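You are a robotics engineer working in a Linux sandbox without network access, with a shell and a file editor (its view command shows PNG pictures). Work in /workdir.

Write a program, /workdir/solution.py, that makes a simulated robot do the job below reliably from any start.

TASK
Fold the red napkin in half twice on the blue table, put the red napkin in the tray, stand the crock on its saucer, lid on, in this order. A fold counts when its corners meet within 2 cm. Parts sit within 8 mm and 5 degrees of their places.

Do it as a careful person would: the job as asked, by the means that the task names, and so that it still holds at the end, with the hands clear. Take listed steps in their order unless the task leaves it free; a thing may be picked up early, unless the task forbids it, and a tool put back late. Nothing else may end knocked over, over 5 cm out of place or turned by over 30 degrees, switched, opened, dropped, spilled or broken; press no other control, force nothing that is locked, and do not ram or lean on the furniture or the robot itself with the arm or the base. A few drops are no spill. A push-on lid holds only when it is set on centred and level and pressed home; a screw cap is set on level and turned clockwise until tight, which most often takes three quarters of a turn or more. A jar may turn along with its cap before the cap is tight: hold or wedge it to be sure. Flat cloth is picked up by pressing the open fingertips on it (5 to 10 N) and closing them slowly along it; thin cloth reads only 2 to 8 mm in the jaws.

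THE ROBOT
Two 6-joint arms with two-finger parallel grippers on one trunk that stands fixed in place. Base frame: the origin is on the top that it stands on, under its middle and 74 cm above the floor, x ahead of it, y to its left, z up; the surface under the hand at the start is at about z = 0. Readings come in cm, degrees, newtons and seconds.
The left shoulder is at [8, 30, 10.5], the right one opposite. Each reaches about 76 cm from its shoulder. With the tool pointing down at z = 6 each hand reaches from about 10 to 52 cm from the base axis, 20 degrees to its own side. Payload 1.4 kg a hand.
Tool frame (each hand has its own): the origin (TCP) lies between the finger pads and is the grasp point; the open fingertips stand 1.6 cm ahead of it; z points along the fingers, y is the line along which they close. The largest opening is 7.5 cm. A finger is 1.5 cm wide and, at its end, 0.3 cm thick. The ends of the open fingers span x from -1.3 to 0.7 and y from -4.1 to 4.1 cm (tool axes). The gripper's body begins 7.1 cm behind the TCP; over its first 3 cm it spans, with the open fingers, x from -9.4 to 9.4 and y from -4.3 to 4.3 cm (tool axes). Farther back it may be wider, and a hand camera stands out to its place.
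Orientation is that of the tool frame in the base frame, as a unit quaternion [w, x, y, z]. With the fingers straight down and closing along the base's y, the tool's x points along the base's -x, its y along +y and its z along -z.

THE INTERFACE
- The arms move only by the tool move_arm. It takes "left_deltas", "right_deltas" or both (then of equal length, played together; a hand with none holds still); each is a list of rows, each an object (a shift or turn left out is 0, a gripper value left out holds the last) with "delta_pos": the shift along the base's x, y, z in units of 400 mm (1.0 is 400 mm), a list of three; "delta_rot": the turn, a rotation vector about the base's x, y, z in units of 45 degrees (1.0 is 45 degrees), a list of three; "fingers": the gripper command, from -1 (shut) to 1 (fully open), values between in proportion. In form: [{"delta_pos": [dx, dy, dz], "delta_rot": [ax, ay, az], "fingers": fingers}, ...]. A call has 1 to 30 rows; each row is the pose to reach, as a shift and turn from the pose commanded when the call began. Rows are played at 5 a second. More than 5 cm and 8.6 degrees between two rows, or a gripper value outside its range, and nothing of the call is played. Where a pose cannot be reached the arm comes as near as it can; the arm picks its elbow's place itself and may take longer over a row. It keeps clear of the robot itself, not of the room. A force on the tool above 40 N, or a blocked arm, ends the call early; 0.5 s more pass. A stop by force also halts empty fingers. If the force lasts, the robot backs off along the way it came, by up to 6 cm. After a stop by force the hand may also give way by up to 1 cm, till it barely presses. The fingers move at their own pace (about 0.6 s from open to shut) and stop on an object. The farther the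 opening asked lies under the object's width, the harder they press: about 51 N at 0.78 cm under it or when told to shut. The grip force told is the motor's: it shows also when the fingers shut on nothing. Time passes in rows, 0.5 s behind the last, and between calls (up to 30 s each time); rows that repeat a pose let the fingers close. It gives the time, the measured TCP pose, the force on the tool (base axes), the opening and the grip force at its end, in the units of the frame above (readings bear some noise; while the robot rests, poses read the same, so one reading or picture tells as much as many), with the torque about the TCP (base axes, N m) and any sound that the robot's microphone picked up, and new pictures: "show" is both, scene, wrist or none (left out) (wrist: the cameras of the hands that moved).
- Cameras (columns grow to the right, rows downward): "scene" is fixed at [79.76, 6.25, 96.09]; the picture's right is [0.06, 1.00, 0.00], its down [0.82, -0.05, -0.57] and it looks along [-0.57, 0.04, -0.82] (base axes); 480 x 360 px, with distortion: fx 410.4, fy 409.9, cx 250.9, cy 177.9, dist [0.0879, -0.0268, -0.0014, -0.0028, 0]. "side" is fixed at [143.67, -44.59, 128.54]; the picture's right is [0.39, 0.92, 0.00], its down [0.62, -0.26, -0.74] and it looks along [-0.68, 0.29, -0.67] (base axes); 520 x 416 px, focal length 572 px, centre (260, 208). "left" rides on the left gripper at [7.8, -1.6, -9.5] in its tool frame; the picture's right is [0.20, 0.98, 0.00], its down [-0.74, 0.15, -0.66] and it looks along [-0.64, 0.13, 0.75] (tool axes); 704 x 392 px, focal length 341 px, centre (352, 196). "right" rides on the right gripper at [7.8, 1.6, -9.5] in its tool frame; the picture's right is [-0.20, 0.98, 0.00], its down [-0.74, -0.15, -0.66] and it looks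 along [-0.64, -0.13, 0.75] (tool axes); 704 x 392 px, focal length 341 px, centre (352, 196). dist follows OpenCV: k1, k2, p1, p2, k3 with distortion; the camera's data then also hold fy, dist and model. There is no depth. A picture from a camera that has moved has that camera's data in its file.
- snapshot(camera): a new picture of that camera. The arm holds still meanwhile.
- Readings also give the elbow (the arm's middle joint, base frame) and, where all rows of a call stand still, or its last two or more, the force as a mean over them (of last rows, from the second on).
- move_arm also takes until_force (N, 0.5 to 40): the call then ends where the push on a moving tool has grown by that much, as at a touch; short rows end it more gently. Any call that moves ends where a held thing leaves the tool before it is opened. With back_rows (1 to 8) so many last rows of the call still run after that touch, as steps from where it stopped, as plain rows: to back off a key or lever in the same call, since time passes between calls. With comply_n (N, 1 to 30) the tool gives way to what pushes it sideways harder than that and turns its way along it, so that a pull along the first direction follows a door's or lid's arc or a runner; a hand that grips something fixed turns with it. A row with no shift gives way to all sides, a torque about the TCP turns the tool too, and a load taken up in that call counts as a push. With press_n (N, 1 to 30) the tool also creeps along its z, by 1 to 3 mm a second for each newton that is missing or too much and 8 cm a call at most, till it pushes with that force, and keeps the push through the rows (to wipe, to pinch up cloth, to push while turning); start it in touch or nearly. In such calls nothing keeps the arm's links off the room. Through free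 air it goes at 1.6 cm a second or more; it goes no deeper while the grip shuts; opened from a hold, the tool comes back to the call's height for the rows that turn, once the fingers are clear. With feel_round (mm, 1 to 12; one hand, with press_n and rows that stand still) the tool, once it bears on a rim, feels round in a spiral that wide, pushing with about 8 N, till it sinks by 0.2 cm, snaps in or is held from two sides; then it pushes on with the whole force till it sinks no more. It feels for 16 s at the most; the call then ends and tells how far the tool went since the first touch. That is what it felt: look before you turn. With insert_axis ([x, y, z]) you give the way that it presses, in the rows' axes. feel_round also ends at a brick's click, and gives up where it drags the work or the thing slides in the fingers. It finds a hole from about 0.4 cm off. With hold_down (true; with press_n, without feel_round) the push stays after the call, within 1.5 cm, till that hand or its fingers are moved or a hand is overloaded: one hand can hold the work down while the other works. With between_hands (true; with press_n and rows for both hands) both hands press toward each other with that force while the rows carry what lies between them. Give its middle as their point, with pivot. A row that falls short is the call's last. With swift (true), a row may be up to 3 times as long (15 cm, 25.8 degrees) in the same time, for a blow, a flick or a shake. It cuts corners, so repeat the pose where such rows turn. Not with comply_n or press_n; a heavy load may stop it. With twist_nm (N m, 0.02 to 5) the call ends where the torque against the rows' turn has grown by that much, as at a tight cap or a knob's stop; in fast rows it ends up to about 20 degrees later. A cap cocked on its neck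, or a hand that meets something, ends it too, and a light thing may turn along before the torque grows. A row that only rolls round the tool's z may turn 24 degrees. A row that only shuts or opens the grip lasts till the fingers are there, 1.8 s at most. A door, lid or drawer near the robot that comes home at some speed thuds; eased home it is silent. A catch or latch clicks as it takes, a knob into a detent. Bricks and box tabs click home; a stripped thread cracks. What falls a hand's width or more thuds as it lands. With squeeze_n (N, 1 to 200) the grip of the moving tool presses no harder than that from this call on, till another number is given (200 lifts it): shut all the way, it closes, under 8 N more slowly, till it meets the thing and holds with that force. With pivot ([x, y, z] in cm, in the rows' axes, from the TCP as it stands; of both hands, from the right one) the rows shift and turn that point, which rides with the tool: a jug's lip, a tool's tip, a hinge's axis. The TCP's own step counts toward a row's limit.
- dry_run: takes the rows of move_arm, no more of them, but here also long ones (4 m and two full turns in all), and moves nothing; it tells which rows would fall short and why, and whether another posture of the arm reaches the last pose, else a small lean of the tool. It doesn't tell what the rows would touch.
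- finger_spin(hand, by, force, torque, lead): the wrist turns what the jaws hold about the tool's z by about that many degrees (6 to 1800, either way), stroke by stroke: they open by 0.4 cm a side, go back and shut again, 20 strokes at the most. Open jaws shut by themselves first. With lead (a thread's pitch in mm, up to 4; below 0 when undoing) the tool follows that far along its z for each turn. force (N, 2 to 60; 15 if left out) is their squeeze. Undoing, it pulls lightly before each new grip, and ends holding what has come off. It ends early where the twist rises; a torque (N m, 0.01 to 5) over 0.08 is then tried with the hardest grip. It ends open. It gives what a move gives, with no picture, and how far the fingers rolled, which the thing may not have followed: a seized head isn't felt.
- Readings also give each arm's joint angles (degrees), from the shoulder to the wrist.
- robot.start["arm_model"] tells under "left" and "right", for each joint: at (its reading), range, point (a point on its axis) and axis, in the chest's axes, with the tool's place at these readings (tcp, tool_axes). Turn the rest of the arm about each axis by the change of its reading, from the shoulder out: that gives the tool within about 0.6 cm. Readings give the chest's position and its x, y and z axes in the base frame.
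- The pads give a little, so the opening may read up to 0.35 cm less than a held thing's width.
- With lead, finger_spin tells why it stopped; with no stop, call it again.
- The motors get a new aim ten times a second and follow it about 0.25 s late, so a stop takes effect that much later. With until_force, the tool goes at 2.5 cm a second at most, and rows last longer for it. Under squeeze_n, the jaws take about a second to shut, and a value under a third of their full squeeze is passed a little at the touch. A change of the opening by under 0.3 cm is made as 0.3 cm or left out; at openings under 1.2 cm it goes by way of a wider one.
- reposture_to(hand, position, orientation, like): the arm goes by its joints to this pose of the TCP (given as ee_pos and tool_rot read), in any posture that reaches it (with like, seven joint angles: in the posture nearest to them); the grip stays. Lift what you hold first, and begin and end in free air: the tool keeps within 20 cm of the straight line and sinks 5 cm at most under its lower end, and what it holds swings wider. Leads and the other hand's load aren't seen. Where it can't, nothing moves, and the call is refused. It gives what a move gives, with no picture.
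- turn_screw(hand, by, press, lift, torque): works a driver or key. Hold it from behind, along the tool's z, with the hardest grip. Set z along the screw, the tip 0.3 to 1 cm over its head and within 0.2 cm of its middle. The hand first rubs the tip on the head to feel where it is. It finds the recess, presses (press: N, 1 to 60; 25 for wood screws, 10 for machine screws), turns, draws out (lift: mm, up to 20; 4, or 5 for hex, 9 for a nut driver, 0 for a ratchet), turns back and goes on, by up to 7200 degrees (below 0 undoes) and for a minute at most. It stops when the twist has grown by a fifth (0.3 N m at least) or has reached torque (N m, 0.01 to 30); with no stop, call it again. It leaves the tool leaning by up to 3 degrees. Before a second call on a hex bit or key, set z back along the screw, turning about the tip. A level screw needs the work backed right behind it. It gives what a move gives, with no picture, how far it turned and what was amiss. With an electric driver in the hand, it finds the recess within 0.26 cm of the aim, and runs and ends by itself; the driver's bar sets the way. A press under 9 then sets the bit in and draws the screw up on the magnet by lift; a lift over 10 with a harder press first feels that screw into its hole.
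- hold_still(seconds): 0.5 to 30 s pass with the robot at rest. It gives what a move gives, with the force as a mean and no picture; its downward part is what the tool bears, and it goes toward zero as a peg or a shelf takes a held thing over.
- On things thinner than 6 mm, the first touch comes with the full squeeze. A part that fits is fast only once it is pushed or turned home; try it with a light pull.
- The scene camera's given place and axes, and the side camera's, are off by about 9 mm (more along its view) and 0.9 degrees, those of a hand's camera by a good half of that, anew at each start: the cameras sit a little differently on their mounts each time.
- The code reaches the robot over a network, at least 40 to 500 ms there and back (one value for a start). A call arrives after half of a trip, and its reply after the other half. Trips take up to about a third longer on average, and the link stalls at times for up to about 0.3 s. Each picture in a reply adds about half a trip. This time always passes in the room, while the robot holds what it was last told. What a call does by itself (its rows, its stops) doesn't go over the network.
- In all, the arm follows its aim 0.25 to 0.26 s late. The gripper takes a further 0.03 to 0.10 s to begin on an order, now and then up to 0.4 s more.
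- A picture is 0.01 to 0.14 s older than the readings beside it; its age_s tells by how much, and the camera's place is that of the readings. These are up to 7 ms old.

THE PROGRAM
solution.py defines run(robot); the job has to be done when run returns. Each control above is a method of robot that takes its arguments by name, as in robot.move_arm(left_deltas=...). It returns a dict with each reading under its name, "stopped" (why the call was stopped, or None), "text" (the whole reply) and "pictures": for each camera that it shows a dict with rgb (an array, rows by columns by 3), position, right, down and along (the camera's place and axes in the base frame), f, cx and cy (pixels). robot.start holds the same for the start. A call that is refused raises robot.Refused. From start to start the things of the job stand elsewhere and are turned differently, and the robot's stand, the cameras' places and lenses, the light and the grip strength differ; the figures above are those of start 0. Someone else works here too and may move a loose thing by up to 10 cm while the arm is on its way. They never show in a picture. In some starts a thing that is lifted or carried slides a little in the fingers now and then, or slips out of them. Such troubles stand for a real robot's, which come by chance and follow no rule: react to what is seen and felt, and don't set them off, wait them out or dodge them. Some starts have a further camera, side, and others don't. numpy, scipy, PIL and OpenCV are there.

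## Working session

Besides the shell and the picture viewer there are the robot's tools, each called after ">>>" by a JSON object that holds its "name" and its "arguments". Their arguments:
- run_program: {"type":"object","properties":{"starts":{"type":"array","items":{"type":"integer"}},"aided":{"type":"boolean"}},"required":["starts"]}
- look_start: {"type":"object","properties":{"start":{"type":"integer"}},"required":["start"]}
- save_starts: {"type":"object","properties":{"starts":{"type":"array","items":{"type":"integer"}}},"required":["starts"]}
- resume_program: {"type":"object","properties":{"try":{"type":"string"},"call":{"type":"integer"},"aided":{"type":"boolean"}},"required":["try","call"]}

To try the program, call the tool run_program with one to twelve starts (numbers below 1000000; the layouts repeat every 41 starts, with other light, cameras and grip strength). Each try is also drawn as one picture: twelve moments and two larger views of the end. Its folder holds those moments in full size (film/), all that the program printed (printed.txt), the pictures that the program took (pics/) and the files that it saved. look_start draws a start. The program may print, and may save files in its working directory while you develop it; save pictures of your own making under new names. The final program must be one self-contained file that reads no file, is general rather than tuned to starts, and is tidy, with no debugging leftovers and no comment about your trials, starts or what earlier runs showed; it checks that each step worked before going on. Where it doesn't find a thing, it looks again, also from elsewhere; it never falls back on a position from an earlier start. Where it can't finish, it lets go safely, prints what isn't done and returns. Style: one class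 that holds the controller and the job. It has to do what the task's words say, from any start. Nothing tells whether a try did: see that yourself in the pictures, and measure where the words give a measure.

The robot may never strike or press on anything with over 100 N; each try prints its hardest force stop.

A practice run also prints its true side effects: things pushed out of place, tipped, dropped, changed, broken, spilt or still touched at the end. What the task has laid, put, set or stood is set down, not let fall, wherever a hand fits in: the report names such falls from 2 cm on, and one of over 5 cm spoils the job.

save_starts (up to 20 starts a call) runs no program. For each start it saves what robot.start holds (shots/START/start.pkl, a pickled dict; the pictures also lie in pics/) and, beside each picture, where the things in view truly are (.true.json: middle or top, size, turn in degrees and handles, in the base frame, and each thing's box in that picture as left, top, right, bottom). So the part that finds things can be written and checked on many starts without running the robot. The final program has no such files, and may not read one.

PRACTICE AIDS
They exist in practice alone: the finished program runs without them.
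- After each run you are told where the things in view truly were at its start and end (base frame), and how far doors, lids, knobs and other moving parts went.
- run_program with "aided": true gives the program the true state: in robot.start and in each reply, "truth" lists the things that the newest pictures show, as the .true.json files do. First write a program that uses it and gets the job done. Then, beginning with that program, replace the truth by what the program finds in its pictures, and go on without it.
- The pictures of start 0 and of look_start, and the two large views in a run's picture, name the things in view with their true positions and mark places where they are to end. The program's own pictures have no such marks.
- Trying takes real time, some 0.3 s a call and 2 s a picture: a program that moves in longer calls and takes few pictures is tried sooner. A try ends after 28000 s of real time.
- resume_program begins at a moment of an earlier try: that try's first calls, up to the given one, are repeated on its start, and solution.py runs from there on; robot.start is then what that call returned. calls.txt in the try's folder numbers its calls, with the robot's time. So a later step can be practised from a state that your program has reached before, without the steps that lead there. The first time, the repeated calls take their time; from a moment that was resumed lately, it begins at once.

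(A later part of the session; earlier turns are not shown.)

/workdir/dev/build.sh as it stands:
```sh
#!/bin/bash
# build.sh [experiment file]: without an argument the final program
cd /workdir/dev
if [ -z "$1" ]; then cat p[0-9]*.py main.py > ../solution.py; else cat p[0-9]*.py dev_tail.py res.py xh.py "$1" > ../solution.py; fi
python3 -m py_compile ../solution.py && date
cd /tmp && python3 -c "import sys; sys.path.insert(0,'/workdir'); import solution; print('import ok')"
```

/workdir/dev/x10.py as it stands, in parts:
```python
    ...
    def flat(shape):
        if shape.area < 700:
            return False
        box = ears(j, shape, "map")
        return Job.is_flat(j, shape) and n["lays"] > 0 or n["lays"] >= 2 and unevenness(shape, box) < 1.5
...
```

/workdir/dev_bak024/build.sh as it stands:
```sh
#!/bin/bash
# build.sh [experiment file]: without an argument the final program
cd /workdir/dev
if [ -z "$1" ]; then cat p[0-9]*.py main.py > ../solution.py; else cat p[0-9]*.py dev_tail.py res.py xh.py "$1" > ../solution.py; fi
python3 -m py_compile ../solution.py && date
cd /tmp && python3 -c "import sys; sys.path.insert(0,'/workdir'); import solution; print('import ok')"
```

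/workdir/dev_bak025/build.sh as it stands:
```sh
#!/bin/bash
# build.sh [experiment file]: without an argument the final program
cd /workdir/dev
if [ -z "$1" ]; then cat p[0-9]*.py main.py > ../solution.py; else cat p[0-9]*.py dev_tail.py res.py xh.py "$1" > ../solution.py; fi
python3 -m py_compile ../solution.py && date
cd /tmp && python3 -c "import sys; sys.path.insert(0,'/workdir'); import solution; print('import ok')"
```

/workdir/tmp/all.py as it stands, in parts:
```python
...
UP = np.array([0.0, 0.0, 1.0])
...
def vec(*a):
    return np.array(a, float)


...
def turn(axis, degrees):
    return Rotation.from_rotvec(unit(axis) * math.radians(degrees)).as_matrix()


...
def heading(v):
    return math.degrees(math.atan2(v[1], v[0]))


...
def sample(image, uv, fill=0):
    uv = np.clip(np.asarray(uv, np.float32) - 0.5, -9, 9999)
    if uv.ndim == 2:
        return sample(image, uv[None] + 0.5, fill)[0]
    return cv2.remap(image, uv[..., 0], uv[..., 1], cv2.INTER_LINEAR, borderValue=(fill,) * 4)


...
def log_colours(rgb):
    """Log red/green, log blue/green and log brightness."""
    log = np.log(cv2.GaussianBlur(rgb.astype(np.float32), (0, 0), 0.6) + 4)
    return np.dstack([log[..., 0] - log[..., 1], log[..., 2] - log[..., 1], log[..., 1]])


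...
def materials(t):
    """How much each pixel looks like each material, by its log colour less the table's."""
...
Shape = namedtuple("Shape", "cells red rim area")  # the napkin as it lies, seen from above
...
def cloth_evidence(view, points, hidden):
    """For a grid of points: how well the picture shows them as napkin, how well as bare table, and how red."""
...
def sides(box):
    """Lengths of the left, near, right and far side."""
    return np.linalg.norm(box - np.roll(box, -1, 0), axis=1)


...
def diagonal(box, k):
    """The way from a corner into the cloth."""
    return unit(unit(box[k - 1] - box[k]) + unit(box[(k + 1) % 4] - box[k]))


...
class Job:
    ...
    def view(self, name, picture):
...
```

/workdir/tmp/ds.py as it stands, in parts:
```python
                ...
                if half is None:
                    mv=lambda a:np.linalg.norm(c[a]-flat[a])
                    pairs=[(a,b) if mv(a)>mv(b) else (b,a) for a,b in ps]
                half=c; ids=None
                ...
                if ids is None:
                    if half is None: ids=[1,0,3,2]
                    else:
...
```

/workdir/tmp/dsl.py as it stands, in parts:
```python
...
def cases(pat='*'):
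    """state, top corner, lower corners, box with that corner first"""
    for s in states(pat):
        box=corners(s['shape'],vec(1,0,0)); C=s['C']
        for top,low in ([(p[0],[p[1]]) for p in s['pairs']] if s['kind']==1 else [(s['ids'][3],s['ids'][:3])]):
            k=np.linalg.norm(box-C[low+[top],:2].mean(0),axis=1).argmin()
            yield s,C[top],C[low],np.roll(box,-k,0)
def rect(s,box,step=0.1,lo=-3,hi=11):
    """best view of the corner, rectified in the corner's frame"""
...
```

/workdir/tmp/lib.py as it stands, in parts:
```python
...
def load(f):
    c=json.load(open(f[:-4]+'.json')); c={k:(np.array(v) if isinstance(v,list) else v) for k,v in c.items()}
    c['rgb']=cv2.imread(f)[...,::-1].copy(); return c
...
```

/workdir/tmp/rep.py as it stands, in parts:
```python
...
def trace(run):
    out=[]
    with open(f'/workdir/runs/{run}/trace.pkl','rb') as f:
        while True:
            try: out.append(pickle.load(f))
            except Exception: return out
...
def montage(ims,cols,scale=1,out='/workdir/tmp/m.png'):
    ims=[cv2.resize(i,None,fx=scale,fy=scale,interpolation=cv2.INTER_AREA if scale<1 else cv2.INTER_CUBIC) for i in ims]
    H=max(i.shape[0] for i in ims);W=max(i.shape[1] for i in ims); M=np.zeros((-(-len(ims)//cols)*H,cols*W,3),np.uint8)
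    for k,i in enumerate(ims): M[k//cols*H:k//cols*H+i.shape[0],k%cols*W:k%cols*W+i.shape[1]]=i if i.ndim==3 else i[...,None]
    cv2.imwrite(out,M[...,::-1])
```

View /workdir/tmp/m.png

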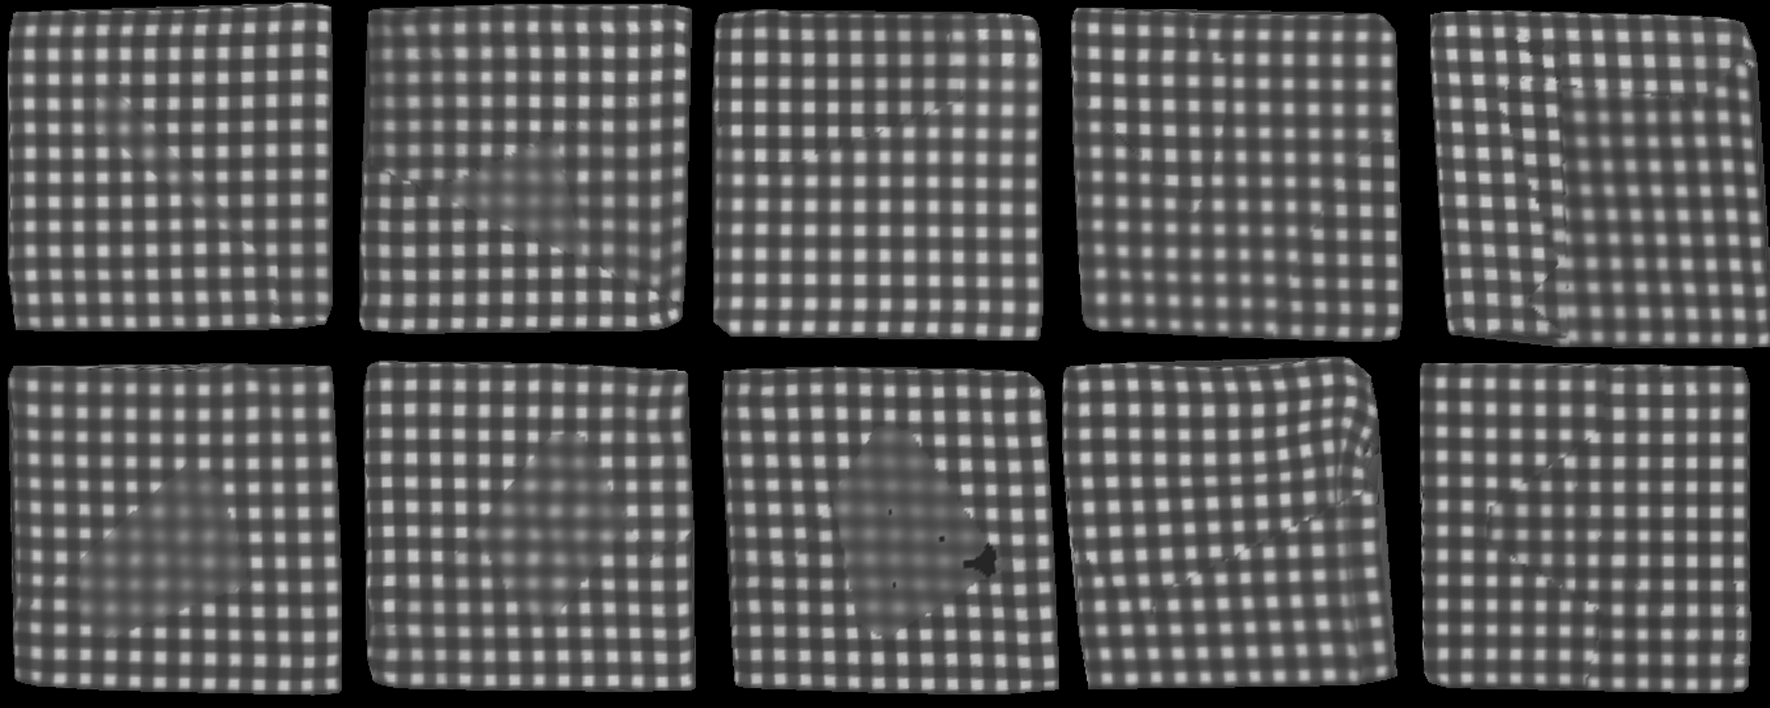

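```bash
cd /workdir; python3 - <<'EOF'
s=open('tmp/ds.py').read()
s=s.replace("""                    mv=lambda a:np.linalg.norm(c[a]-flat[a])
                    pairs=[(a,b) if mv(a)>mv(b) else (b,a) for a,b in ps]""","""                    pairs=[(a,b) if flat[a,0]<flat[b,0] else (b,a) for a,b in ps]""")
s=s.replace("ids=[1,0,3,2]","ids=[1,0,3,2]")
open('tmp/ds.py','w').write(s)
EOF
rm tmp/ds/*; (OMP_NUM_THREADS=1 python3 tmp/ds.py 026 030 031 032 033 034 035 023 > tmp/ds1.txt 2>&1 &) ; OMP_NUM_THREADS=1 python3 tmp/ds.py 025 017 018 2>&1 | tail; sleep 20; ls tmp/ds | wc -l
cat > tmp/per.py <<'EOF'
exec(open('/workdir/tmp/rep.py').read())
for d in sorted(glob.glob('runs/026*')):
    T=trace(d[5:])
    for n,t in enumerate(T):
        if t[0]=='ev' and t[2]=='flat':
            box=t[3]['box']; S=Shape(*[s for s in T[:n] if s[0]=='shape'][-1][2]); out=[]
            for k in (0,1):
                a=heading(box[k]-box[k+1]); best=max((abs((S.red-S.red.mean())@np.exp(2j*np.pi*(S.cells@turn(UP,a+da)[:2,0])/P))/len(S.red),P) for P in np.arange(2.25,2.5,.005) for da in np.arange(-3,3,.5))
                out+=best
            print(d[9:],np.round(out,3),sides(box))
EOF
timeout 300 python3 tmp/per.py
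```

```text
47
start1804 [0.13 2.35 0.13 2.33] [31.23 31.22 30.89 30.89]
start1806 [0.12 2.35 0.12 2.37] [30.95 31.49 31.42 31.43]
start1807 [0.14 2.36 0.13 2.37] [31.25 31.5  31.25 31.5 ]
start1809 [0.12 2.36 0.12 2.33] [31.53 31.45 31.09 30.97]
start1813 [0.12 2.36 0.1  2.38] [31.67 32.17 30.78 31.42]
start1815 [0.12 2.35 0.12 2.35] [31.98 31.9  30.97 30.79]
start1817 [0.12 2.35 0.13 2.35] [31.49 31.2  31.2  31.64]
start1819 [0.12 2.33 0.12 2.34] [31.39 31.39 31.18 30.92]
start1825 [0.12 2.35 0.12 2.38] [31.   30.16 31.29 29.9 ]
start1826 [0.13 2.36 0.12 2.4 ] [31.85 31.79 31.09 31.41]
start1831 [0.14 2.35 0.14 2.37] [31.48 31.91 31.24 31.38]
start1834 [0.11 2.35 0.12 2.4 ] [30.65 32.   31.93 32.03]
```

```bash
cd /workdir; cat > tmp/tc0.py <<'EOF'
# cache the rectified corner patches
exec(open('/workdir/tmp/dsl.py').read())
out=[]
for s,top,low,box in cases():
    (q,v,uv,seen),axes=rect(s,box,0.1,-4,14)
    if q<3: continue
    t=log_colours(v['rgb'])-v['base']; view=dict(v,tints=t); view['is']=materials(t)
    P=np.dstack([box[0]+(-4+0.1*np.indices((180,180)).transpose(1,2,0))@axes,np.full((180,180),s['z'])])
    CELL=0.1; e=cloth_evidence(view,P,[]); CELL=.25
    loc=lambda c:np.r_[axes@(c[:2]-box[0]),c[2]-.6*s['intray']]
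    out.append(dict(name=f"{s['run'][1:3]}_{s['run'][9:]}:{s['call']}",kind=s['kind'],intray=s['intray'],q=q,rgb=sample(v['rgb'],uv),seen=seen,cloth=e[0]>0,bare=e[1]>0,t=sample(t,uv),
        top=loc(top),low=np.array([loc(c) for c in low]),own=int(np.linalg.norm(s['C']-top,axis=1).argmin()),box=(box-box[0])@axes.T,rim=(s['shape'].rim-box[0])@axes.T,
        cam=loc(v['at']),area=s['shape'].area))
pickle.dump(out,open('tmp/tc.pkl','wb')); print(len(out),sum(o['kind']==2 for o in out))
EOF
timeout 500 python3 tmp/tc0.py
cat > tmp/tc1.py <<'EOF'
exec(open('/workdir/tmp/rep.py').read())
D=pickle.load(open('tmp/tc.pkl','rb')); P=2.35
def prep(o):
    m=cv2.morphologyEx(o['cloth'].astype(np.uint8),cv2.MORPH_CLOSE,np.ones((5,5),np.uint8))*o['seen']
    m=m.astype(np.float32); r=o['t'][...,0]
    blur=lambda x:cv2.GaussianBlur(x*m,(0,0),16)/np.maximum(cv2.GaussianBlur(m,(0,0),16),1e-3)
    r=r-blur(r); return (m*r/np.sqrt(blur(r*r)+1e-4)).astype(np.float32),m
def scores(o,marks,N=2.5):
    I,m=prep(o); best=None; g=0.1*(np.indices((161,161)).transpose(1,2,0)-80)
    for a in range(-28,29,4):
        uv=g@turn(UP,a)[:2,:2]; w=np.clip(2.2*np.cos(2*np.pi*(uv-marks)/P),-1,1); 
        S=[]
        for e in (0,1):
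            for row in (0,1):
                win=(uv[...,e]>row*P+.15*(row==0))&(uv[...,e]<(row+1)*P+.15*(row==0))&(uv[...,1-e]>0.8)&(uv[...,1-e]<.8+2*P)
                T=(w.sum(2)+0.35*w.prod(2)); T=(T-T[win].mean())*win; T/=np.sqrt((T**2).sum()*win.sum())
                S.append(cv2.filter2D(I,-1,T.astype(np.float32),borderType=cv2.BORDER_CONSTANT))
        win=((uv>0.25).all(2)&(uv<2*P).all(2)&(uv.sum(2)>1.8)).astype(np.float32)
        bare=cv2.filter2D((o['bare']&(m==0)).astype(np.float32),-1,win*0.01,borderType=cv2.BORDER_CONSTANT)
        S=np.array(S+[bare,np.full(I.shape,a)]); tot=S[:4].mean(0)
        best=(tot,S) if best is None else (np.maximum(best[0],tot),np.where(tot>best[0],S,best[1]))
    tot,S=best; pk=(tot==cv2.dilate(tot,np.ones((15,15))))&(tot>0.25); pk[110:]=0; pk[:,110:]=0
    return [(vec(i,j)*.1-4,tot[i,j],S[:,i,j]) for i,j in np.argwhere(pk)]
if __name__=='__main__':
    res=[]
    for o in D:
        opts={0:[(-.33,-.33)],2:[(.88,.88)]}.get(o['own'],[(-.33,.88),(.88,-.33)])
        cs=[(scores(o,vec(*mk)),mk) for mk in opts]
        c,mk=min(cs,key=lambda c:min([np.linalg.norm(p-o['top'][:2]+.2) for p,t,_ in c[0] if t>.45]+[9]))
        o['cands'],o['marks']=c,mk
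    pickle.dump(D,open('tmp/tc.pkl','wb'))
EOF
time timeout 550 python3 tmp/tc1.py
```

```text
353 109
real	2m22.934s
user	2m21.708s
sys	0m1.296s
```

```bash
cd /workdir; cat > tmp/tc2.py <<'EOF'
exec(open('/workdir/tmp/rep.py').read())
D=pickle.load(open('tmp/tc.pkl','rb'))
T=[];O=[];miss=[]
for o in D:
    c=o['cands']; d=[np.linalg.norm(p-o['top'][:2]+.2) for p,t,_ in c]
    if not c or min(d)>1.2: miss.append(o['name']); continue
    k=int(np.argmin(d)); T.append(np.r_[c[k][1],c[k][2][:4].min(),c[k][2][4],c[k][0]-o['top'][:2],o['top'][2],o['kind']])
    O+=[np.r_[t,S[:4].min(),S[4],o['kind']] for p,t,S in c if (p-c[k][0]).min()<-1.2]
T=np.array(T);O=np.array(O); print(len(T),len(miss),miss)
q=[2,5,10,25,50,75,90,95,98]
for n,name in enumerate(('tot','min','bare','du','dv')): print('true',name,np.percentile(T[:,n],q))
for n,name in enumerate(('tot','min','bare')): print('outer',name,np.percentile(O[:,n],[50,75,90,95,98,99,99.5,100]))
def pick(o,tau,b):
    ok=[(p.sum(),*p) for p,t,S in o['cands'] if S[:4].min()>tau and S[4]<b]
    return vec(*min(ok)[1:]) if ok else None
for tau in (.3,.4,.5,.6,.7):
    for b in (.5,1,2):
        E=np.array([(9 if (p:=pick(o,tau,b)) is None else min(8,np.linalg.norm(p-o['top'][:2]+.2)),o['kind']) for o in D])
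        print(tau,b,*[f"kind{k}: ok {(E[E[:,1]==k,0]<1.2).mean():.2f} none {(E[E[:,1]==k,0]==9).mean():.2f}" for k in (1,2)])
EOF
python3 tmp/tc2.py
```

```text
326 27 ['17_492:222', '17_577:226', '17_657:311', '17_979:143', '18_206:268', '23_1038:162', '23_1263:239', '23_864:216', '25_1402:177', '25_1402:198', '25_1491:186', '25_1491:206', '25_1534:246', '25_1579:196', '25_1579:216', '25_1579:256', '25_1622:119', '25_1622:141', '25_1667:184', '25_1667:184', '25_1667:201', '26_1819:205', '26_1819:227', '26_1826:246', '26_1826:268', '26_1826:282', '33_1804:25']
true tot [0.41 0.49 0.63 0.86 0.94 0.96 0.98 0.98 0.99]
true min [0.05 0.12 0.29 0.74 0.89 0.93 0.95 0.96 0.97]
true bare [-0.   -0.   -0.    0.    0.    0.    0.66  3.05  4.77]
true du [-1.09 -0.86 -0.66 -0.36 -0.09  0.13  0.38  0.51  0.74]
true dv [-1.1  -0.87 -0.72 -0.42 -0.16  0.08  0.33  0.61  0.72]
outer tot [0.56 0.65 0.84 0.9  0.95 0.97 0.98 1.01]
outer min [0.12 0.33 0.68 0.81 0.92 0.94 0.95 1.  ]
outer bare [ 6.33  8.17 12.08 12.48 12.82 13.04 13.32 15.24]
0.3 0.5 kind1: ok 0.59 none 0.00 kind2: ok 0.57 none 0.02
0.3 1 kind1: ok 0.60 none 0.00 kind2: ok 0.50 none 0.02
0.3 2 kind1: ok 0.51 none 0.00 kind2: ok 0.47 none 0.02
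0.4 0.5 kind1: ok 0.58 none 0.00 kind2: ok 0.61 none 0.02
0.4 1 kind1: ok 0.59 none 0.00 kind2: ok 0.56 none 0.02
0.4 2 kind1: ok 0.51 none 0.00 kind2: ok 0.54 none 0.02
0.5 0.5 kind1: ok 0.59 none 0.00 kind2: ok 0.63 none 0.02
0.5 1 kind1: ok 0.59 none 0.00 kind2: ok 0.61 none 0.02
0.5 2 kind1: ok 0.52 none 0.00 kind2: ok 0.61 none 0.02
0.6 0.5 kind1: ok 0.59 none 0.00 kind2: ok 0.70 none 0.04
0.6 1 kind1: ok 0.59 none 0.00 kind2: ok 0.69 none 0.04
0.6 2 kind1: ok 0.55 none 0.00 kind2: ok 0.68 none 0.03
0.7 0.5 kind1: ok 0.59 none 0.02 kind2: ok 0.63 none 0.05
0.7 1 kind1: ok 0.59 none 0.02 kind2: ok 0.63 none 0.05
0.7 2 kind1: ok 0.56 none 0.02 kind2: ok 0.62 none 0.05
```

```bash
cd /workdir; cat >> tmp/tc2.py <<'EOF'
ims=[]
for o in D:
    p=pick(o,.5,1)
    if p is None or np.linalg.norm(p-o['top'][:2]+.2)>1.2:
        im=o['rgb'].copy(); im[o['bare']]=im[o['bare']]//2
        f=lambda p:(int(p[1]*10+40),int(p[0]*10+40))
        for c in o['low']: cv2.circle(im,f(c),2,(0,255,0),-1)
        cv2.circle(im,f(o['top']),2,(0,255,255),-1)
        if p is not None: cv2.circle(im,f(p),4,(255,255,0),1)
        cv2.putText(im,f"{o['name']} k{o['kind']} o{o['own']}",(1,10),0,.38,(255,255,0)); ims.append(im)
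print(len(ims)); montage(ims[::2][:70],10)
EOF
rm -f tmp/m.png; python3 tmp/tc2.py | tail -1
```

```text
141
```

View /workdir/tmp/m.png

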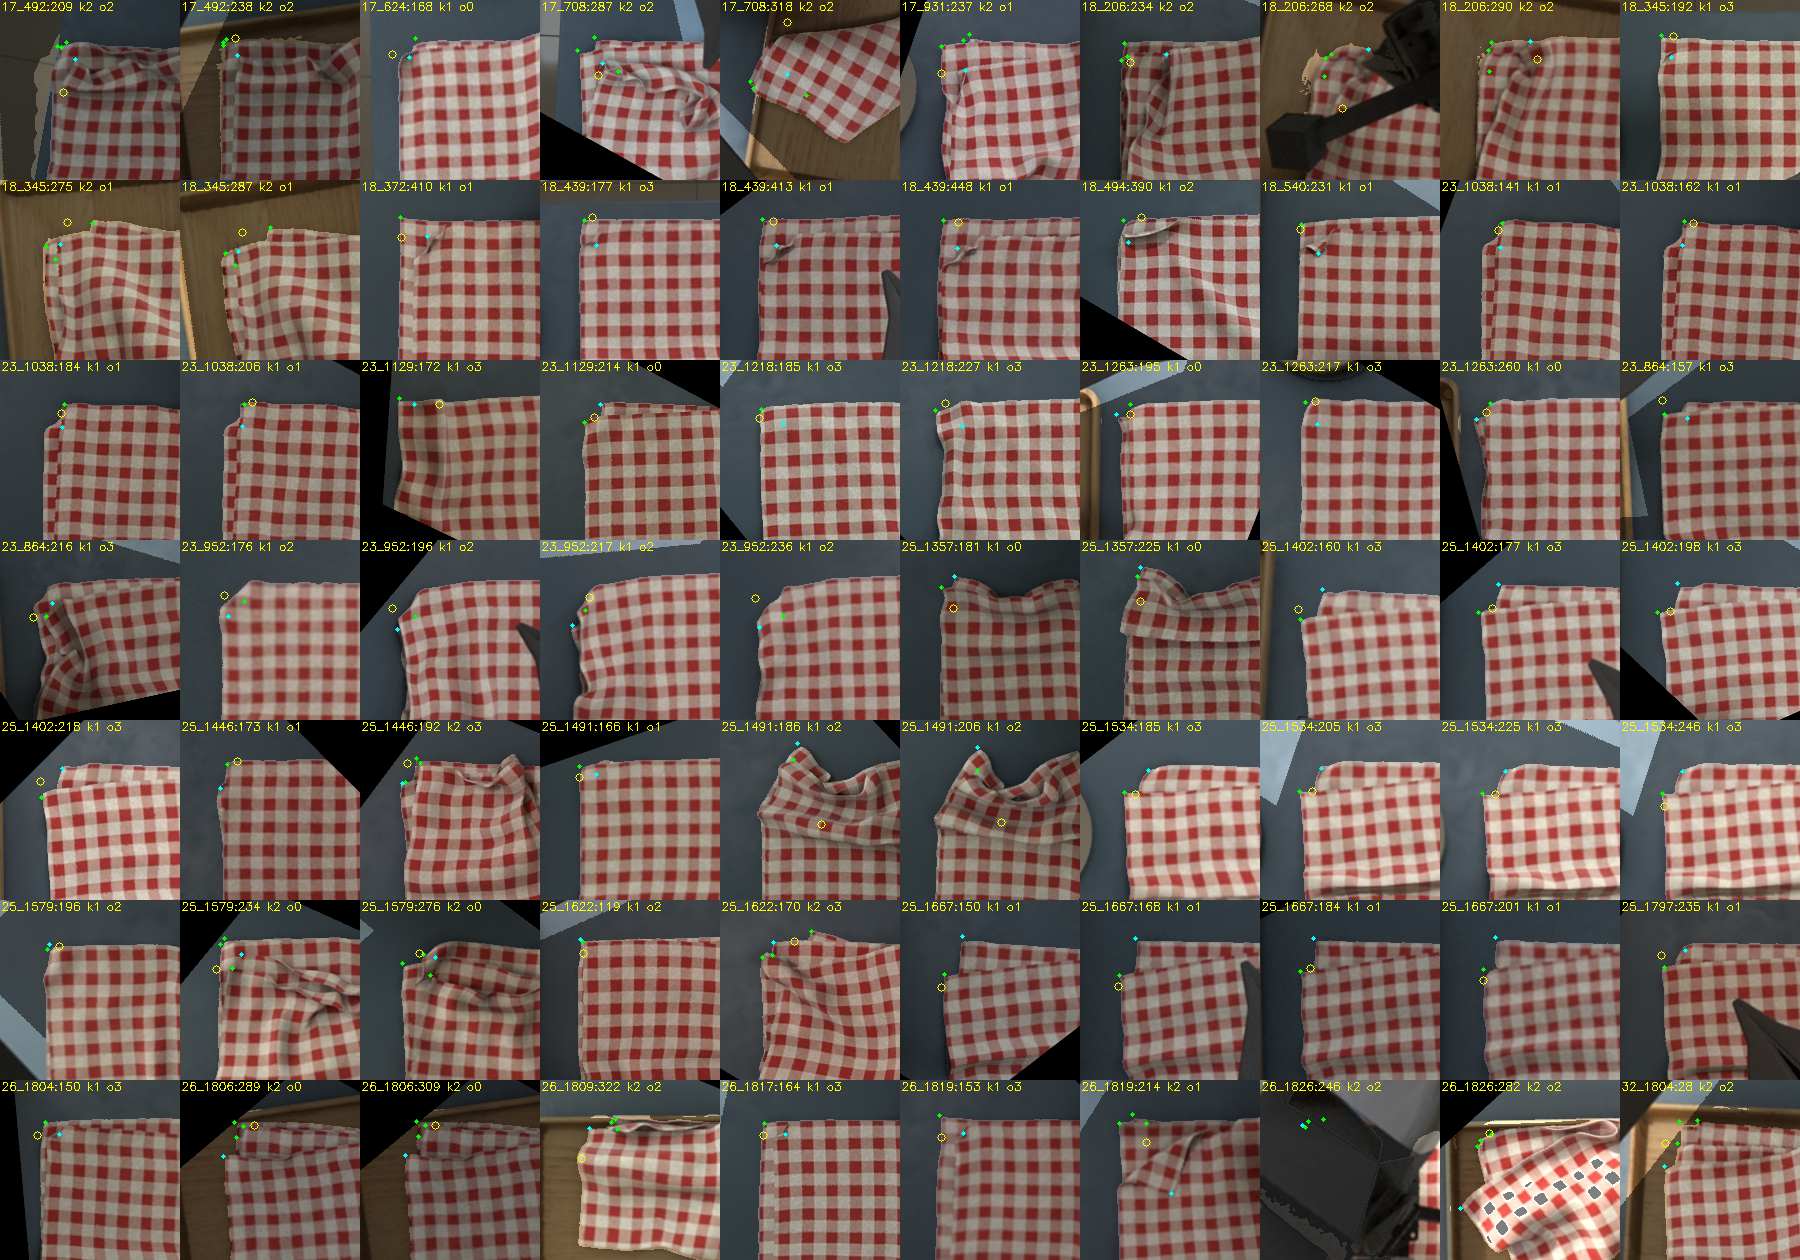

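```bash
cd /workdir; cat > tmp/tc3.py <<'EOF'
exec(open('/workdir/tmp/dsl.py').read())
D={(o['name'],o['own']):o for o in pickle.load(open('tmp/tc.pkl','rb'))}
mark=lambda a,b:-.33 if {a,b} in ({0,1},{0,3}) else .88
out=[]; half=None
for s,top,low,box in cases():
    C=s['C']; i=int(np.linalg.norm(C-top,axis=1).argmin()); name=f"{s['run'][1:3]}_{s['run'][9:]}:{s['call']}"
    if s['kind']==1: half=s
    if s['run'][:3]=='025' or (name,i) not in D: continue
    o=D[name,i]; d=diagonal(box,0); axes=np.array([turn(UP,-45)[:2,:2]@d,turn(UP,45)[:2,:2]@d])
    if s['kind']==1:
        j=[p[0] for p in s['pairs'] if p[0]!=i][0]; e=int(np.argmax(axes@(C[j]-C[i])[:2])); other=[p[1] for p in s['pairs'] if p[0]==i][0]
    else:
        A,B,Cc,Dd=s['ids']; j,other=A,Cc
        if s['run'][:3]>'026': e=0
        else:
            H=half['C']; c=np.array(half['centre'][:2]); a,b=(H[A]-H[Dd])[:2],c-H[Dd,:2]; e=0 if a[0]*b[1]-a[1]*b[0]<0 else 1
    # e: axis along the long (open) side
    m=[0,0]; m[1-e]=mark(i,j); m[e]=mark(i,other); o['marks']=vec(*m); o['e']=e; out.append(o)
pickle.dump(out,open('tmp/tcb.pkl','wb')); print(len(out)); print([(o['name'],o['own'],o['e']) for o in out if o['kind']==2 and o['name'][:2]>='26'][::3])
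EOF
timeout 300 python3 tmp/tc3.py
```

```text
291
[('26_1804:206', 2, 0), ('26_1804:245', 2, 0), ('26_1806:243', 0, 0), ('26_1806:289', 0, 0), ('26_1807:207', 0, 0), ('26_1807:253', 0, 0), ('26_1809:322', 2, 0), ('26_1813:262', 1, 0), ('26_1815:259', 1, 0), ('26_1817:234', 1, 0), ('26_1817:283', 1, 0), ('26_1819:227', 1, 0), ('26_1826:268', 2, 0), ('26_1834:254', 0, 0), ('26_1834:290', 0, 0), ('31_1804:27', 2, 0), ('33_1804:8', 2, 0), ('34_1804:31', 2, 0), ('35_1804:42', 2, 0)]
```

```bash
cd /workdir; cat > tmp/tc4.py <<'EOF'
exec(open('/workdir/tmp/rep.py').read())
D=pickle.load(open('tmp/tcb.pkl','rb')); P=2.35; STEP=0.2
def layers(red,cloth,bare,marks):
    m=cloth.astype(np.float32)
    blur=lambda x:cv2.GaussianBlur(x*m,(0,0),1.6/STEP)/np.maximum(cv2.GaussianBlur(m,(0,0),1.6/STEP),1e-3)
    r=red-blur(red); I=(m*r/np.sqrt(blur(r*r)+1e-4)).astype(np.float32)
    n=int(8/STEP); g=STEP*(np.indices((2*n+1,2*n+1)).transpose(1,2,0)-n); ALL=[]; angles=np.arange(-28,29,4)
    f=lambda im,k:cv2.filter2D(im.astype(np.float32),-1,k.astype(np.float32),borderType=cv2.BORDER_CONSTANT)
    for a in angles:
        uv=g@turn(UP,a)[:2,:2]; w=np.clip(2.2*np.cos(2*np.pi*(uv-marks)/P),-1,1); S=[]
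        for e in (0,1):
            for row in (0,1):
                win=(uv[...,e]>row*P+.15)&(uv[...,e]<(row+1)*P+.15)&(uv[...,1-e]>1.5)&(uv[...,1-e]<1.5+2*P)
                T=(w.sum(2)+0.35*w.prod(2)); T=(T-T[win].mean())*win; T/=np.sqrt((T**2).sum()*win.sum())
                S.append(f(I,T))
        win=((uv>0.2).all(2)&(uv<2.6*P).all(2)&(uv.sum(2)>2))
        ALL.append(S+[f(bare,win*STEP**2),np.full(I.shape,a)])
    ALL=np.array(ALL); tot=ALL[:,:4].mean(1); k=tot.argmax(0); S=np.take_along_axis(ALL,k[None,None],0)[0]; tot=tot.max(0)
    pk=(tot==cv2.dilate(tot,np.ones((7,7))))&(tot>0.25); pk[55:]=0; pk[:,55:]=0
    return [(vec(i,j)*STEP-4,tot[i,j],S[:,i,j]) for i,j in np.argwhere(pk)]
if __name__=='__main__':
    for o in D:
        s=lambda x:x[::2,::2]
        cloth=cv2.morphologyEx(s(o['cloth']).astype(np.uint8),cv2.MORPH_CLOSE,np.ones((3,3),np.uint8))*s(o['seen'])
        o['cands']=layers(s(o['t'][...,0]),cloth,s(o['bare'])&(cloth==0),o['marks'])
    pickle.dump(D,open('tmp/tcb.pkl','wb'))
EOF
time python3 tmp/tc4.py; sed -i "s#D=pickle.load(open('tmp/tc.pkl','rb'))#D=[o for o in pickle.load(open('tmp/tcb.pkl','rb')) if o['name'][:2]>=sys.argv[1]]#; s/ims\[::2\]/ims/; s/if p is not None: cv2.circle(im,f(p),4,(255,255,0),1)/if p is not None: cv2.circle(im,f(p),4,(255,255,0),1); S=[c[2] for c in o['cands'] if np.allclose(c[0],p)][0]; cv2.putText(im,' '.join(f'{x:.1f}' for x in S[:5]),(1,175),0,.38,(255,255,0))/; s/pick(o,.5,1)/pick(o,.6,1)/" tmp/tc2.py; rm -f tmp/m.png; python3 tmp/tc2.py 26
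```

```text
92 13 ['26_1804:150', '26_1806:175', '26_1817:164', '26_1817:180', '26_1819:153', '26_1819:205', '26_1819:214', '26_1819:227', '26_1826:246', '26_1826:268', '26_1826:282', '31_1804:27', '33_1804:25']
true tot [0.71 0.79 0.84 0.88 0.91 0.93 0.95 0.96 0.98]
true min [0.45 0.61 0.72 0.78 0.84 0.88 0.92 0.94 0.97]
true bare [-0.    0.    0.    0.    0.    0.    0.    0.    0.01]
true du [-0.84 -0.65 -0.57 -0.23 -0.05  0.17  0.37  0.51  0.57]
true dv [-0.86 -0.73 -0.54 -0.27 -0.1   0.03  0.13  0.2   0.37]
outer tot [0.59 0.65 0.68 0.72 0.77 0.83 0.88 0.94]
outer min [0.09 0.14 0.26 0.38 0.55 0.65 0.77 0.9 ]
outer bare [ 9.08 10.77 15.92 17.41 18.42 19.32 20.58 22.32]
0.3 0.5 kind1: ok 0.90 none 0.00 kind2: ok 0.67 none 0.04
0.3 1 kind1: ok 0.86 none 0.00 kind2: ok 0.64 none 0.04
0.3 2 kind1: ok 0.82 none 0.00 kind2: ok 0.64 none 0.02
0.4 0.5 kind1: ok 0.90 none 0.00 kind2: ok 0.71 none 0.04
0.4 1 kind1: ok 0.88 none 0.00 kind2: ok 0.69 none 0.04
0.4 2 kind1: ok 0.84 none 0.00 kind2: ok 0.69 none 0.02
0.5 0.5 kind1: ok 0.90 none 0.00 kind2: ok 0.75 none 0.04
0.5 1 kind1: ok 0.90 none 0.00 kind2: ok 0.73 none 0.04
0.5 2 kind1: ok 0.88 none 0.00 kind2: ok 0.73 none 0.02
0.6 0.5 kind1: ok 0.90 none 0.00 kind2: ok 0.75 none 0.05
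0.6 1 kind1: ok 0.90 none 0.00 kind2: ok 0.75 none 0.05
0.6 2 kind1: ok 0.88 none 0.00 kind2: ok 0.75 none 0.05
0.7 0.5 kind1: ok 0.90 none 0.00 kind2: ok 0.71 none 0.13
0.7 1 kind1: ok 0.90 none 0.00 kind2: ok 0.71 none 0.13
0.7 2 kind1: ok 0.88 none 0.00 kind2: ok 0.71 none 0.13
19
real	0m28.408s
user	0m28.380s
sys	0m0.188s
```

View /workdir/tmp/m.png

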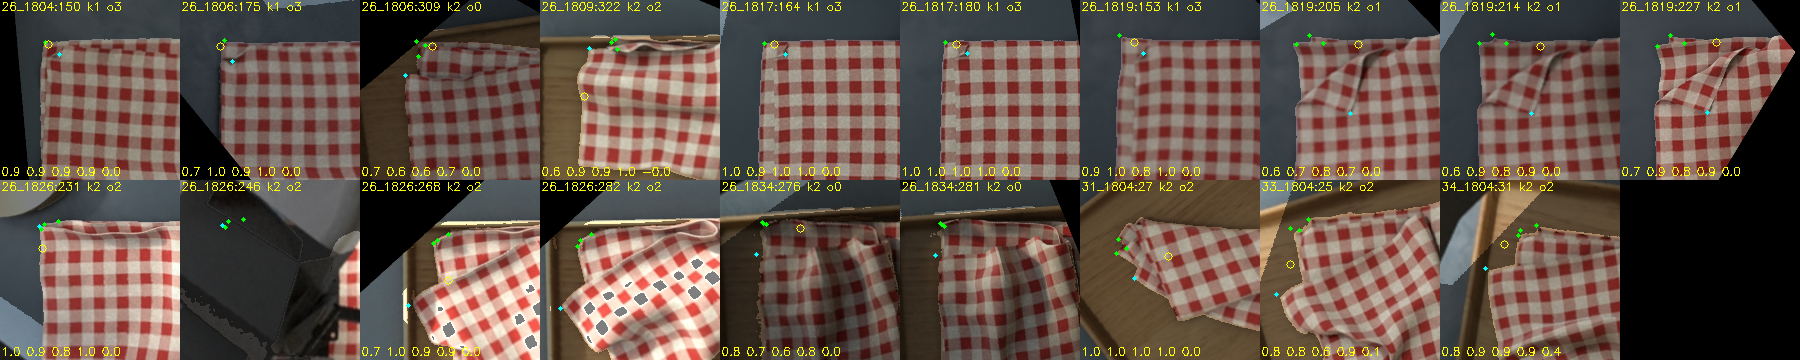

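```bash
cd /workdir; for r in 027 028 029 030 031 032 033 034; do echo == $r; grep -E "variant|\] *shut|pinch |P (before|lifted|held|tray)|press|force" runs/${r}_start1804/log.txt | cut -c1-150 | head -8; done; grep -hE "pinch .* op 5.0" runs/026*/log.txt | cut -c1-150; sed -n 1,200p dev/x20.py | grep -n "firmer\|def \|depth" 
```

```text
== 027
[9 287s] P before (2.0, 2.5) [0.  0.  0.8] [1.6 1.  0.1] [1.8 1.6 0.2] [1.5 1.1 0.2] top 2.2
[17 296s]    ! move_arm ['stopped in row 5 (left hand): the force on the tool passed its limit at 40 N (the readings are from after the stop); the com
[20 300s] shut left [32.23 11.64  2.18] lag [ 0.24 -0.12  0.26] F [-0.4, -0.1, 2.6] w 0.0
[23 301s] P lifted (2.0, 2.5) [0.  0.  0.8] [1.6 1.  0.1] [1.8 1.6 0.2] [1.5 1.1 0.2] top 2.2
== 028
[9 287s] P before (2.0, 2.5) [0.  0.  0.8] [1.6 1.  0.1] [1.8 1.6 0.2] [1.5 1.1 0.2] top 2.2
[21 304s] shut left [32.75  8.91  2.21] lag [ 0.05 -0.16  0.4 ] F [-0.9, 0.0, 1.8] w 0.0
[24 305s] P lifted (1.9, 2.5) [0.  0.  0.8] [1.5 1.  0.1] [1.7 1.7 0.3] [1.4 1.1 0.2] top 2.2
== 029
[9 287s] P before (2.0, 2.5) [0.  0.  0.8] [1.6 1.  0.1] [1.8 1.6 0.2] [1.5 1.1 0.2] top 2.2
    held = j.press({"right": Grip(point, S, inner)}, 3.0)["right"]
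  File "solution.py", line 1097, in press
== 030
[0 278s] variant edge 7.5 7.5 6.0 0.5 1.3 5.0 30
[8 287s] P before (2.0, 2.5) [0.  0.  0.8] [1.6 1.  0.1] [1.8 1.6 0.2] [1.5 1.1 0.2] top 2.2
== 031
[0 278s] variant corner 7.5 5.5 4.2 0.45 5.5 0.5 5.0 30
[8 287s] P before (2.0, 2.5) [0.  0.  0.8] [1.6 1.  0.1] [1.8 1.6 0.2] [1.5 1.1 0.2] top 2.2
[16 300s] shut left [28.74  7.04  1.88] lag [-0.19  0.09  1.68] F [-5.4, 4.53, 8.78] w 0.39
[18 302s] P lifted (1.9, 2.5) [0.  0.  0.8] [1.5 0.9 0.1] [1.8 1.6 0.3] [1.5 1.  0.2] top 3.3
[21 315s] P held (3.1, 3.9) [0. 0. 2.] [0.8 0.4 0.7] [1.1 3.5 0.7] [-0.3  0.7  0.9] top 4.1
[27 320s] P tray (3.0, 4.3) [0.  0.  1.4] [1.  1.1 0.7] [1.1 4.1 0.7] [-0.1  1.2  0.8] top 5.2
== 032
[0 278s] variant edge 7.5 7.5 6.0 0.45 7.5 0.5 5.0 30
[8 287s] P before (2.0, 2.5) [0.  0.  0.8] [1.6 1.  0.1] [1.8 1.6 0.2] [1.5 1.1 0.2] top 2.2
[16 299s] shut left [33.18  5.76  1.78] lag [-0.25  0.59  1.88] F [-4.74, 6.35, 7.21] w 0.86
[18 300s] P lifted (1.9, 2.6) [0.  0.  0.7] [1.5 1.5 0.1] [1.7 1.9 0.3] [1.4 1.2 0.1] top 4.6
[20 306s] P held (2.7, 5.8) [0.  0.  1.5] [1.8 0.2 0.7] [3.  4.9 0.7] [1.8 2.5 0.7] top 5.4
[28 315s] P tray (2.6, 5.7) [0.  0.  1.5] [1.7 0.2 0.7] [3.  4.8 0.7] [1.8 2.5 0.7] top 2.8
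== 033
[0 278s] variant edge 7.5 5.0 0.6 4.5 0
[8 287s] P before (2.0, 2.5) [0.  0.  0.8] [1.6 1.  0.1] [1.8 1.6 0.2] [1.5 1.1 0.2] top 2.2
[16 306s] pinch left [32.3, 10.3] at [34.78 11.    0.24] op 5.0 y [1.0, 0.3, 0.0] z [0.0, 0.0, -1.0] w 0.16 corner 2 at 15.1
[16 306s] shut left [31.98 10.77  2.77] lag [-0.32  0.18 -0.68] F [0.0, -0.5, -1.5] w 0.16
[17 306s] P lifted (3.2, 5.2) [0.  0.  0.7] [1.6 1.1 0.1] [1.4 5.  0.1] [1.1 1.8 0.2] top 3.9
[19 311s] P held (6.8, 8.2) [0.  0.  1.4] [2.  0.4 0.7] [5.  6.5 0.7] [1.2 0.8 0.8] top 3.8
[25 316s] P tray (6.8, 8.3) [0.  0.  1.4] [2.  0.4 0.7] [5.2 6.4 0.7] [1.2 0.8 0.8] top 3.9
== 034
[0 278s] variant 5.0 3.75 5.0 0 [(1.5, 2.8), (3, 2.2), (4.2, 1.5)] []
[8 287s] P before (2.0, 2.5) [0.  0.  0.8] [1.6 1.  0.1] [1.8 1.6 0.2] [1.5 1.1 0.2] top 2.2
[16 299s] pinch left [33.0, 9.7] at [33.58  7.35  0.25] op 5.0 y [-0.3, 1.0, -0.1] z [0.0, -0.1, -1.0] w 0.18 corner 2 at 14.2
[16 299s] shut left [33.45  6.76  3.88] lag [-0.1   0.14  0.43] F [-4.9, 4.2, -1.7] w 0.18
[17 299s] P lifted (2.7, 4.9) [0.  0.  0.8] [1.4 1.1 0.1] [2.2 4.3 0.1] [1.4 1.7 0.1] top 3.7
[19 304s] P held (5.1, 7.1) [0.  0.  1.4] [1.7 0.6 0.7] [4.4 5.5 0.7] [1.7 1.2 0.7] top 4.1
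[31 314s] P tray (4.6, 6.7) [0.  0.  1.4] [1.6 0.7 0.7] [4.4 5.  0.7] [1.7 1.3 0.7] top 4.2
[215 293s]  pinch left [33.3, 9.4] at [33.86  7.12  0.23] op 5.0 y [-0.2, 1.0, -0.1] z [0.0, -0.1, -1.0] w 0.18 corner 2 at 14.0
[264 352s]   pinch left [42.0, 37.5] at [40.3  39.17  0.64] op 5.0 y [-0.7, 0.7, 0.0] z [0.0, 0.0, -1.0] w 0.29 corner 3 at 1.3
[288 389s]   pinch right [43.7, 11.0] at [41.61 12.19  0.68] op 5.0 y [-0.8, 0.6, 0.1] z [0.2, 0.4, -0.9] w 0.29 corner 1 at 9.3
[252 356s]  pinch left [35.0, 9.0] at [35.21  6.64  0.15] op 5.0 y [-0.1, 1.0, -0.1] z [0.0, -0.1, -1.0] w 0.18 corner 2 at 13.6
[218 290s]  pinch left [35.7, 7.1] at [36.33  4.76  0.08] op 5.0 y [-0.2, 1.0, -0.1] z [0.0, -0.1, -1.0] w 0.28 corner 2 at 13.3
[170 260s]   pinch right [50.5, -0.8] at [48.66  0.79  0.66] op 5.0 y [-0.6, 0.8, 0.1] z [0.3, 0.3, -0.9] w 0.17 corner 0 at 0.8
[300 434s]  pinch left [40.5, 16.5] at [40.88 13.94  0.02] op 5.0 y [-0.1, 1.0, -0.1] z [0.0, -0.1, -1.0] w 0.17 corner 2 at 13.5
[230 331s]  pinch left [30.9, -6.7] at [30.77 -9.29  0.34] op 5.0 y [0.1, 1.0, -0.1] z [-0.0, -0.1, -1.0] w 0.24 corner 3 at 13.0
[246 343s]  pinch left [31.3, -3.1] at [30.77 -5.44  0.34] op 5.0 y [0.2, 1.0, -0.1] z [-0.0, -0.1, -1.0] w 0.94 corner 3 at 13.3
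[242 331s]  pinch left [38.5, 18.1] at [39.28 15.77  0.19] op 5.0 y [-0.3, 1.0, -0.1] z [0.0, -0.1, -1.0] w 0.24 corner 1 at 13.4
[233 396s]   pinch left [38.5, -7.4] at [36.78 -6.12  0.32] op 5.0 y [-0.8, 0.6, 0.0] z [-0.1, -0.1, -1.0] w 0.16 corner 1 at 2.8
[264 391s]   pinch left [46.7, 10.5] at [44.69  9.15  0.12] op 5.0 y [0.8, 0.6, -0.0] z [0.1, -0.1, -1.0] w 0.18 corner 2 at 2.0
[255 400s]  pinch left [29.0, 6.4] at [29.1   3.94  0.09] op 5.0 y [0.0, 1.0, -0.1] z [-0.0, -0.1, -1.0] w 0.15 corner 2 at 14.2
[45 59s]   pinch left [23.8, 14.1] at [25.16 11.54  0.13] op 5.0 y [-0.5, 0.9, -0.0] z [0.0, -0.0, -1.0] w 0.43 corner 1 at 3.0
[44 61s]   pinch left [42.4, 3.5] at [39.98  3.09  0.2 ] op 5.0 y [1.0, 0.2, -0.0] z [-0.0, -0.1, -1.0] w 0.17 corner 0 at 5.4
[94 138s]   pinch left [40.5, 6.0] at [38.25  5.57 -0.02] op 5.0 y [1.0, 0.2, -0.0] z [-0.0, -0.0, -1.0] w 0.17 corner 0 at 0.3
[263 381s]  pinch left [28.7, -5.9] at [28.48 -8.27  0.31] op 5.0 y [0.0, 1.0, -0.1] z [-0.0, -0.1, -1.0] w 0.17 corner 0 at 14.0
3:def experiment(j):
10:def trial(j):
22:    def note(tag, *cams):
```

```bash
cd /workdir; cat tmp/v.sh; tmp/v.sh x21.py 'OPEN, INSIDE, HIGH, LEAN, BACK, TUG, TOP = 3.5, 2.2, 5.0, 0, [], [(5.0, 4.5, -0.3)], 2'
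```

```text
#!/bin/bash
cd /workdir; cp dev/$1 dev/xv.py; echo "$2" >> dev/xv.py; dev/build.sh xv.py
import ok
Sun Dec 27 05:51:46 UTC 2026
```

>>> {"name": "resume_program", "arguments": {"try": "026_start1804", "call": 206, "aided": true}}

```text
start 1804: the program ran to its end; ended at 304 s after 18 calls; force stops 0; side effects: none; picture: runs/036_start1804/film.png
truly, at the start (base frame, cm): red napkin middle [37.9, 9.1, 2.0], its own corners [[44.2, 6.7, 0.1], [40.2, 15.4, 0.1], [29.0, 13.9, 0.2], [40.5, 4.3, 2.8]], 18% lying open; blue table top [19.5, 10.0, 0.0], turned 90.0 degrees; tray tray top [38.0, 45.0, 0.6], turned 90.0 degrees; saucer middle [38.6, -16.1, 0.8], turned 8.0 degrees; soup crock middle [27.6, -35.5, 3.3], turned 54.0 degrees; crock lid middle [14.9, -9.9, 2.0], turned -35.0 degrees; tray middle [38.0, 45.0, 1.1], turned 90.0 degrees
truly, at the end (base frame, cm): red napkin middle [34.8, 2.6, 0.3], its own corners [[42.4, -3.8, 0.8], [44.0, -2.8, 0.1], [44.2, -2.2, 0.2], [43.9, -2.7, 0.2]], 27% lying open; blue table top [19.5, 10.0, 0.0], turned 90.0 degrees; tray tray top [38.0, 45.0, 0.6], turned 90.0 degrees; saucer middle [38.6, -16.1, 0.8], turned 8.0 degrees; soup crock middle [27.6, -35.5, 3.3], turned 54.0 degrees; crock lid middle [14.9, -9.9, 2.0], turned -35.0 degrees; tray middle [38.0, 45.0, 1.1], turned 90.0 degrees
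[0 278s] variant 3.5 2.2 5.0 0 [] [(5.0, 4.5, -0.3)]
[8 287s] P before (2.0, 2.5) [0.  0.  0.8] [1.6 1.  0.1] [1.8 1.6 0.2] [1.5 1.1 0.2] top 2.2
[16 299s] shut left [33.22  8.75  3.45] lag [0.04 0.54 0.01] F [-7.6, 5.9, -2.2] w 0.0
[17 299s] P lifted (2.0, 2.5) [0.  0.  0.8] [1.6 1.  0.1] [1.8 1.6 0.2] [1.5 1.1 0.2] top 2.2

EXC
```

```bash
cd /workdir; tmp/v.sh x21.py 'OPEN, INSIDE, HIGH, LEAN, BACK, TUG, TOP = 4.2, 2.9, 5.0, 0, [], [(5.0, 4.5, -0.3)], 2'
```

```text
import ok
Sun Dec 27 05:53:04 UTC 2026
```

>>> {"name": "resume_program", "arguments": {"try": "026_start1804", "call": 206, "aided": true}}

```text
start 1804: the program ran to its end; ended at 305 s after 18 calls; force stops 0; side effects: none; picture: runs/037_start1804/film.png
truly, at the start (base frame, cm): red napkin middle [37.9, 9.1, 2.0], its own corners [[44.2, 6.7, 0.1], [40.2, 15.4, 0.1], [29.0, 13.9, 0.2], [40.5, 4.3, 2.8]], 18% lying open; blue table top [19.5, 10.0, 0.0], turned 90.0 degrees; tray tray top [38.0, 45.0, 0.6], turned 90.0 degrees; saucer middle [38.6, -16.1, 0.8], turned 8.0 degrees; soup crock middle [27.6, -35.5, 3.3], turned 54.0 degrees; crock lid middle [14.9, -9.9, 2.0], turned -35.0 degrees; tray middle [38.0, 45.0, 1.1], turned 90.0 degrees
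truly, at the end (base frame, cm): red napkin middle [34.9, 1.9, 0.3], its own corners [[42.6, -4.3, 0.8], [44.1, -3.4, 0.1], [44.3, -2.6, 0.2], [44.1, -3.2, 0.2]], 27% lying open; blue table top [19.5, 10.0, 0.0], turned 90.0 degrees; tray tray top [38.0, 45.0, 0.6], turned 90.0 degrees; saucer middle [38.6, -16.1, 0.8], turned 8.0 degrees; soup crock middle [27.6, -35.5, 3.3], turned 54.0 degrees; crock lid middle [14.9, -9.9, 2.0], turned -35.0 degrees; tray middle [38.0, 45.0, 1.1], turned 90.0 degrees
[0 278s] variant 4.2 2.9 5.0 0 [] [(5.0, 4.5, -0.3)]
[8 287s] P before (2.0, 2.5) [0.  0.  0.8] [1.6 1.  0.1] [1.8 1.6 0.2] [1.5 1.1 0.2] top 2.2
[16 298s]    ! move_arm ['stopped in row 2 (left hand): the held thing left the tool; the commanded pose is now the measured one']
[16 299s] shut left [33.28  7.41  3.55] lag [0. 0. 0.] F [0.2, 0.5, -0.4] w 0.0
[17 299s] P lifted (1.9, 2.5) [0.  0.  0.8] [1.5 0.9 0.1] [1.7 1.7 0.2] [1.5 1.1 0.2] top 2.2

EXC
```

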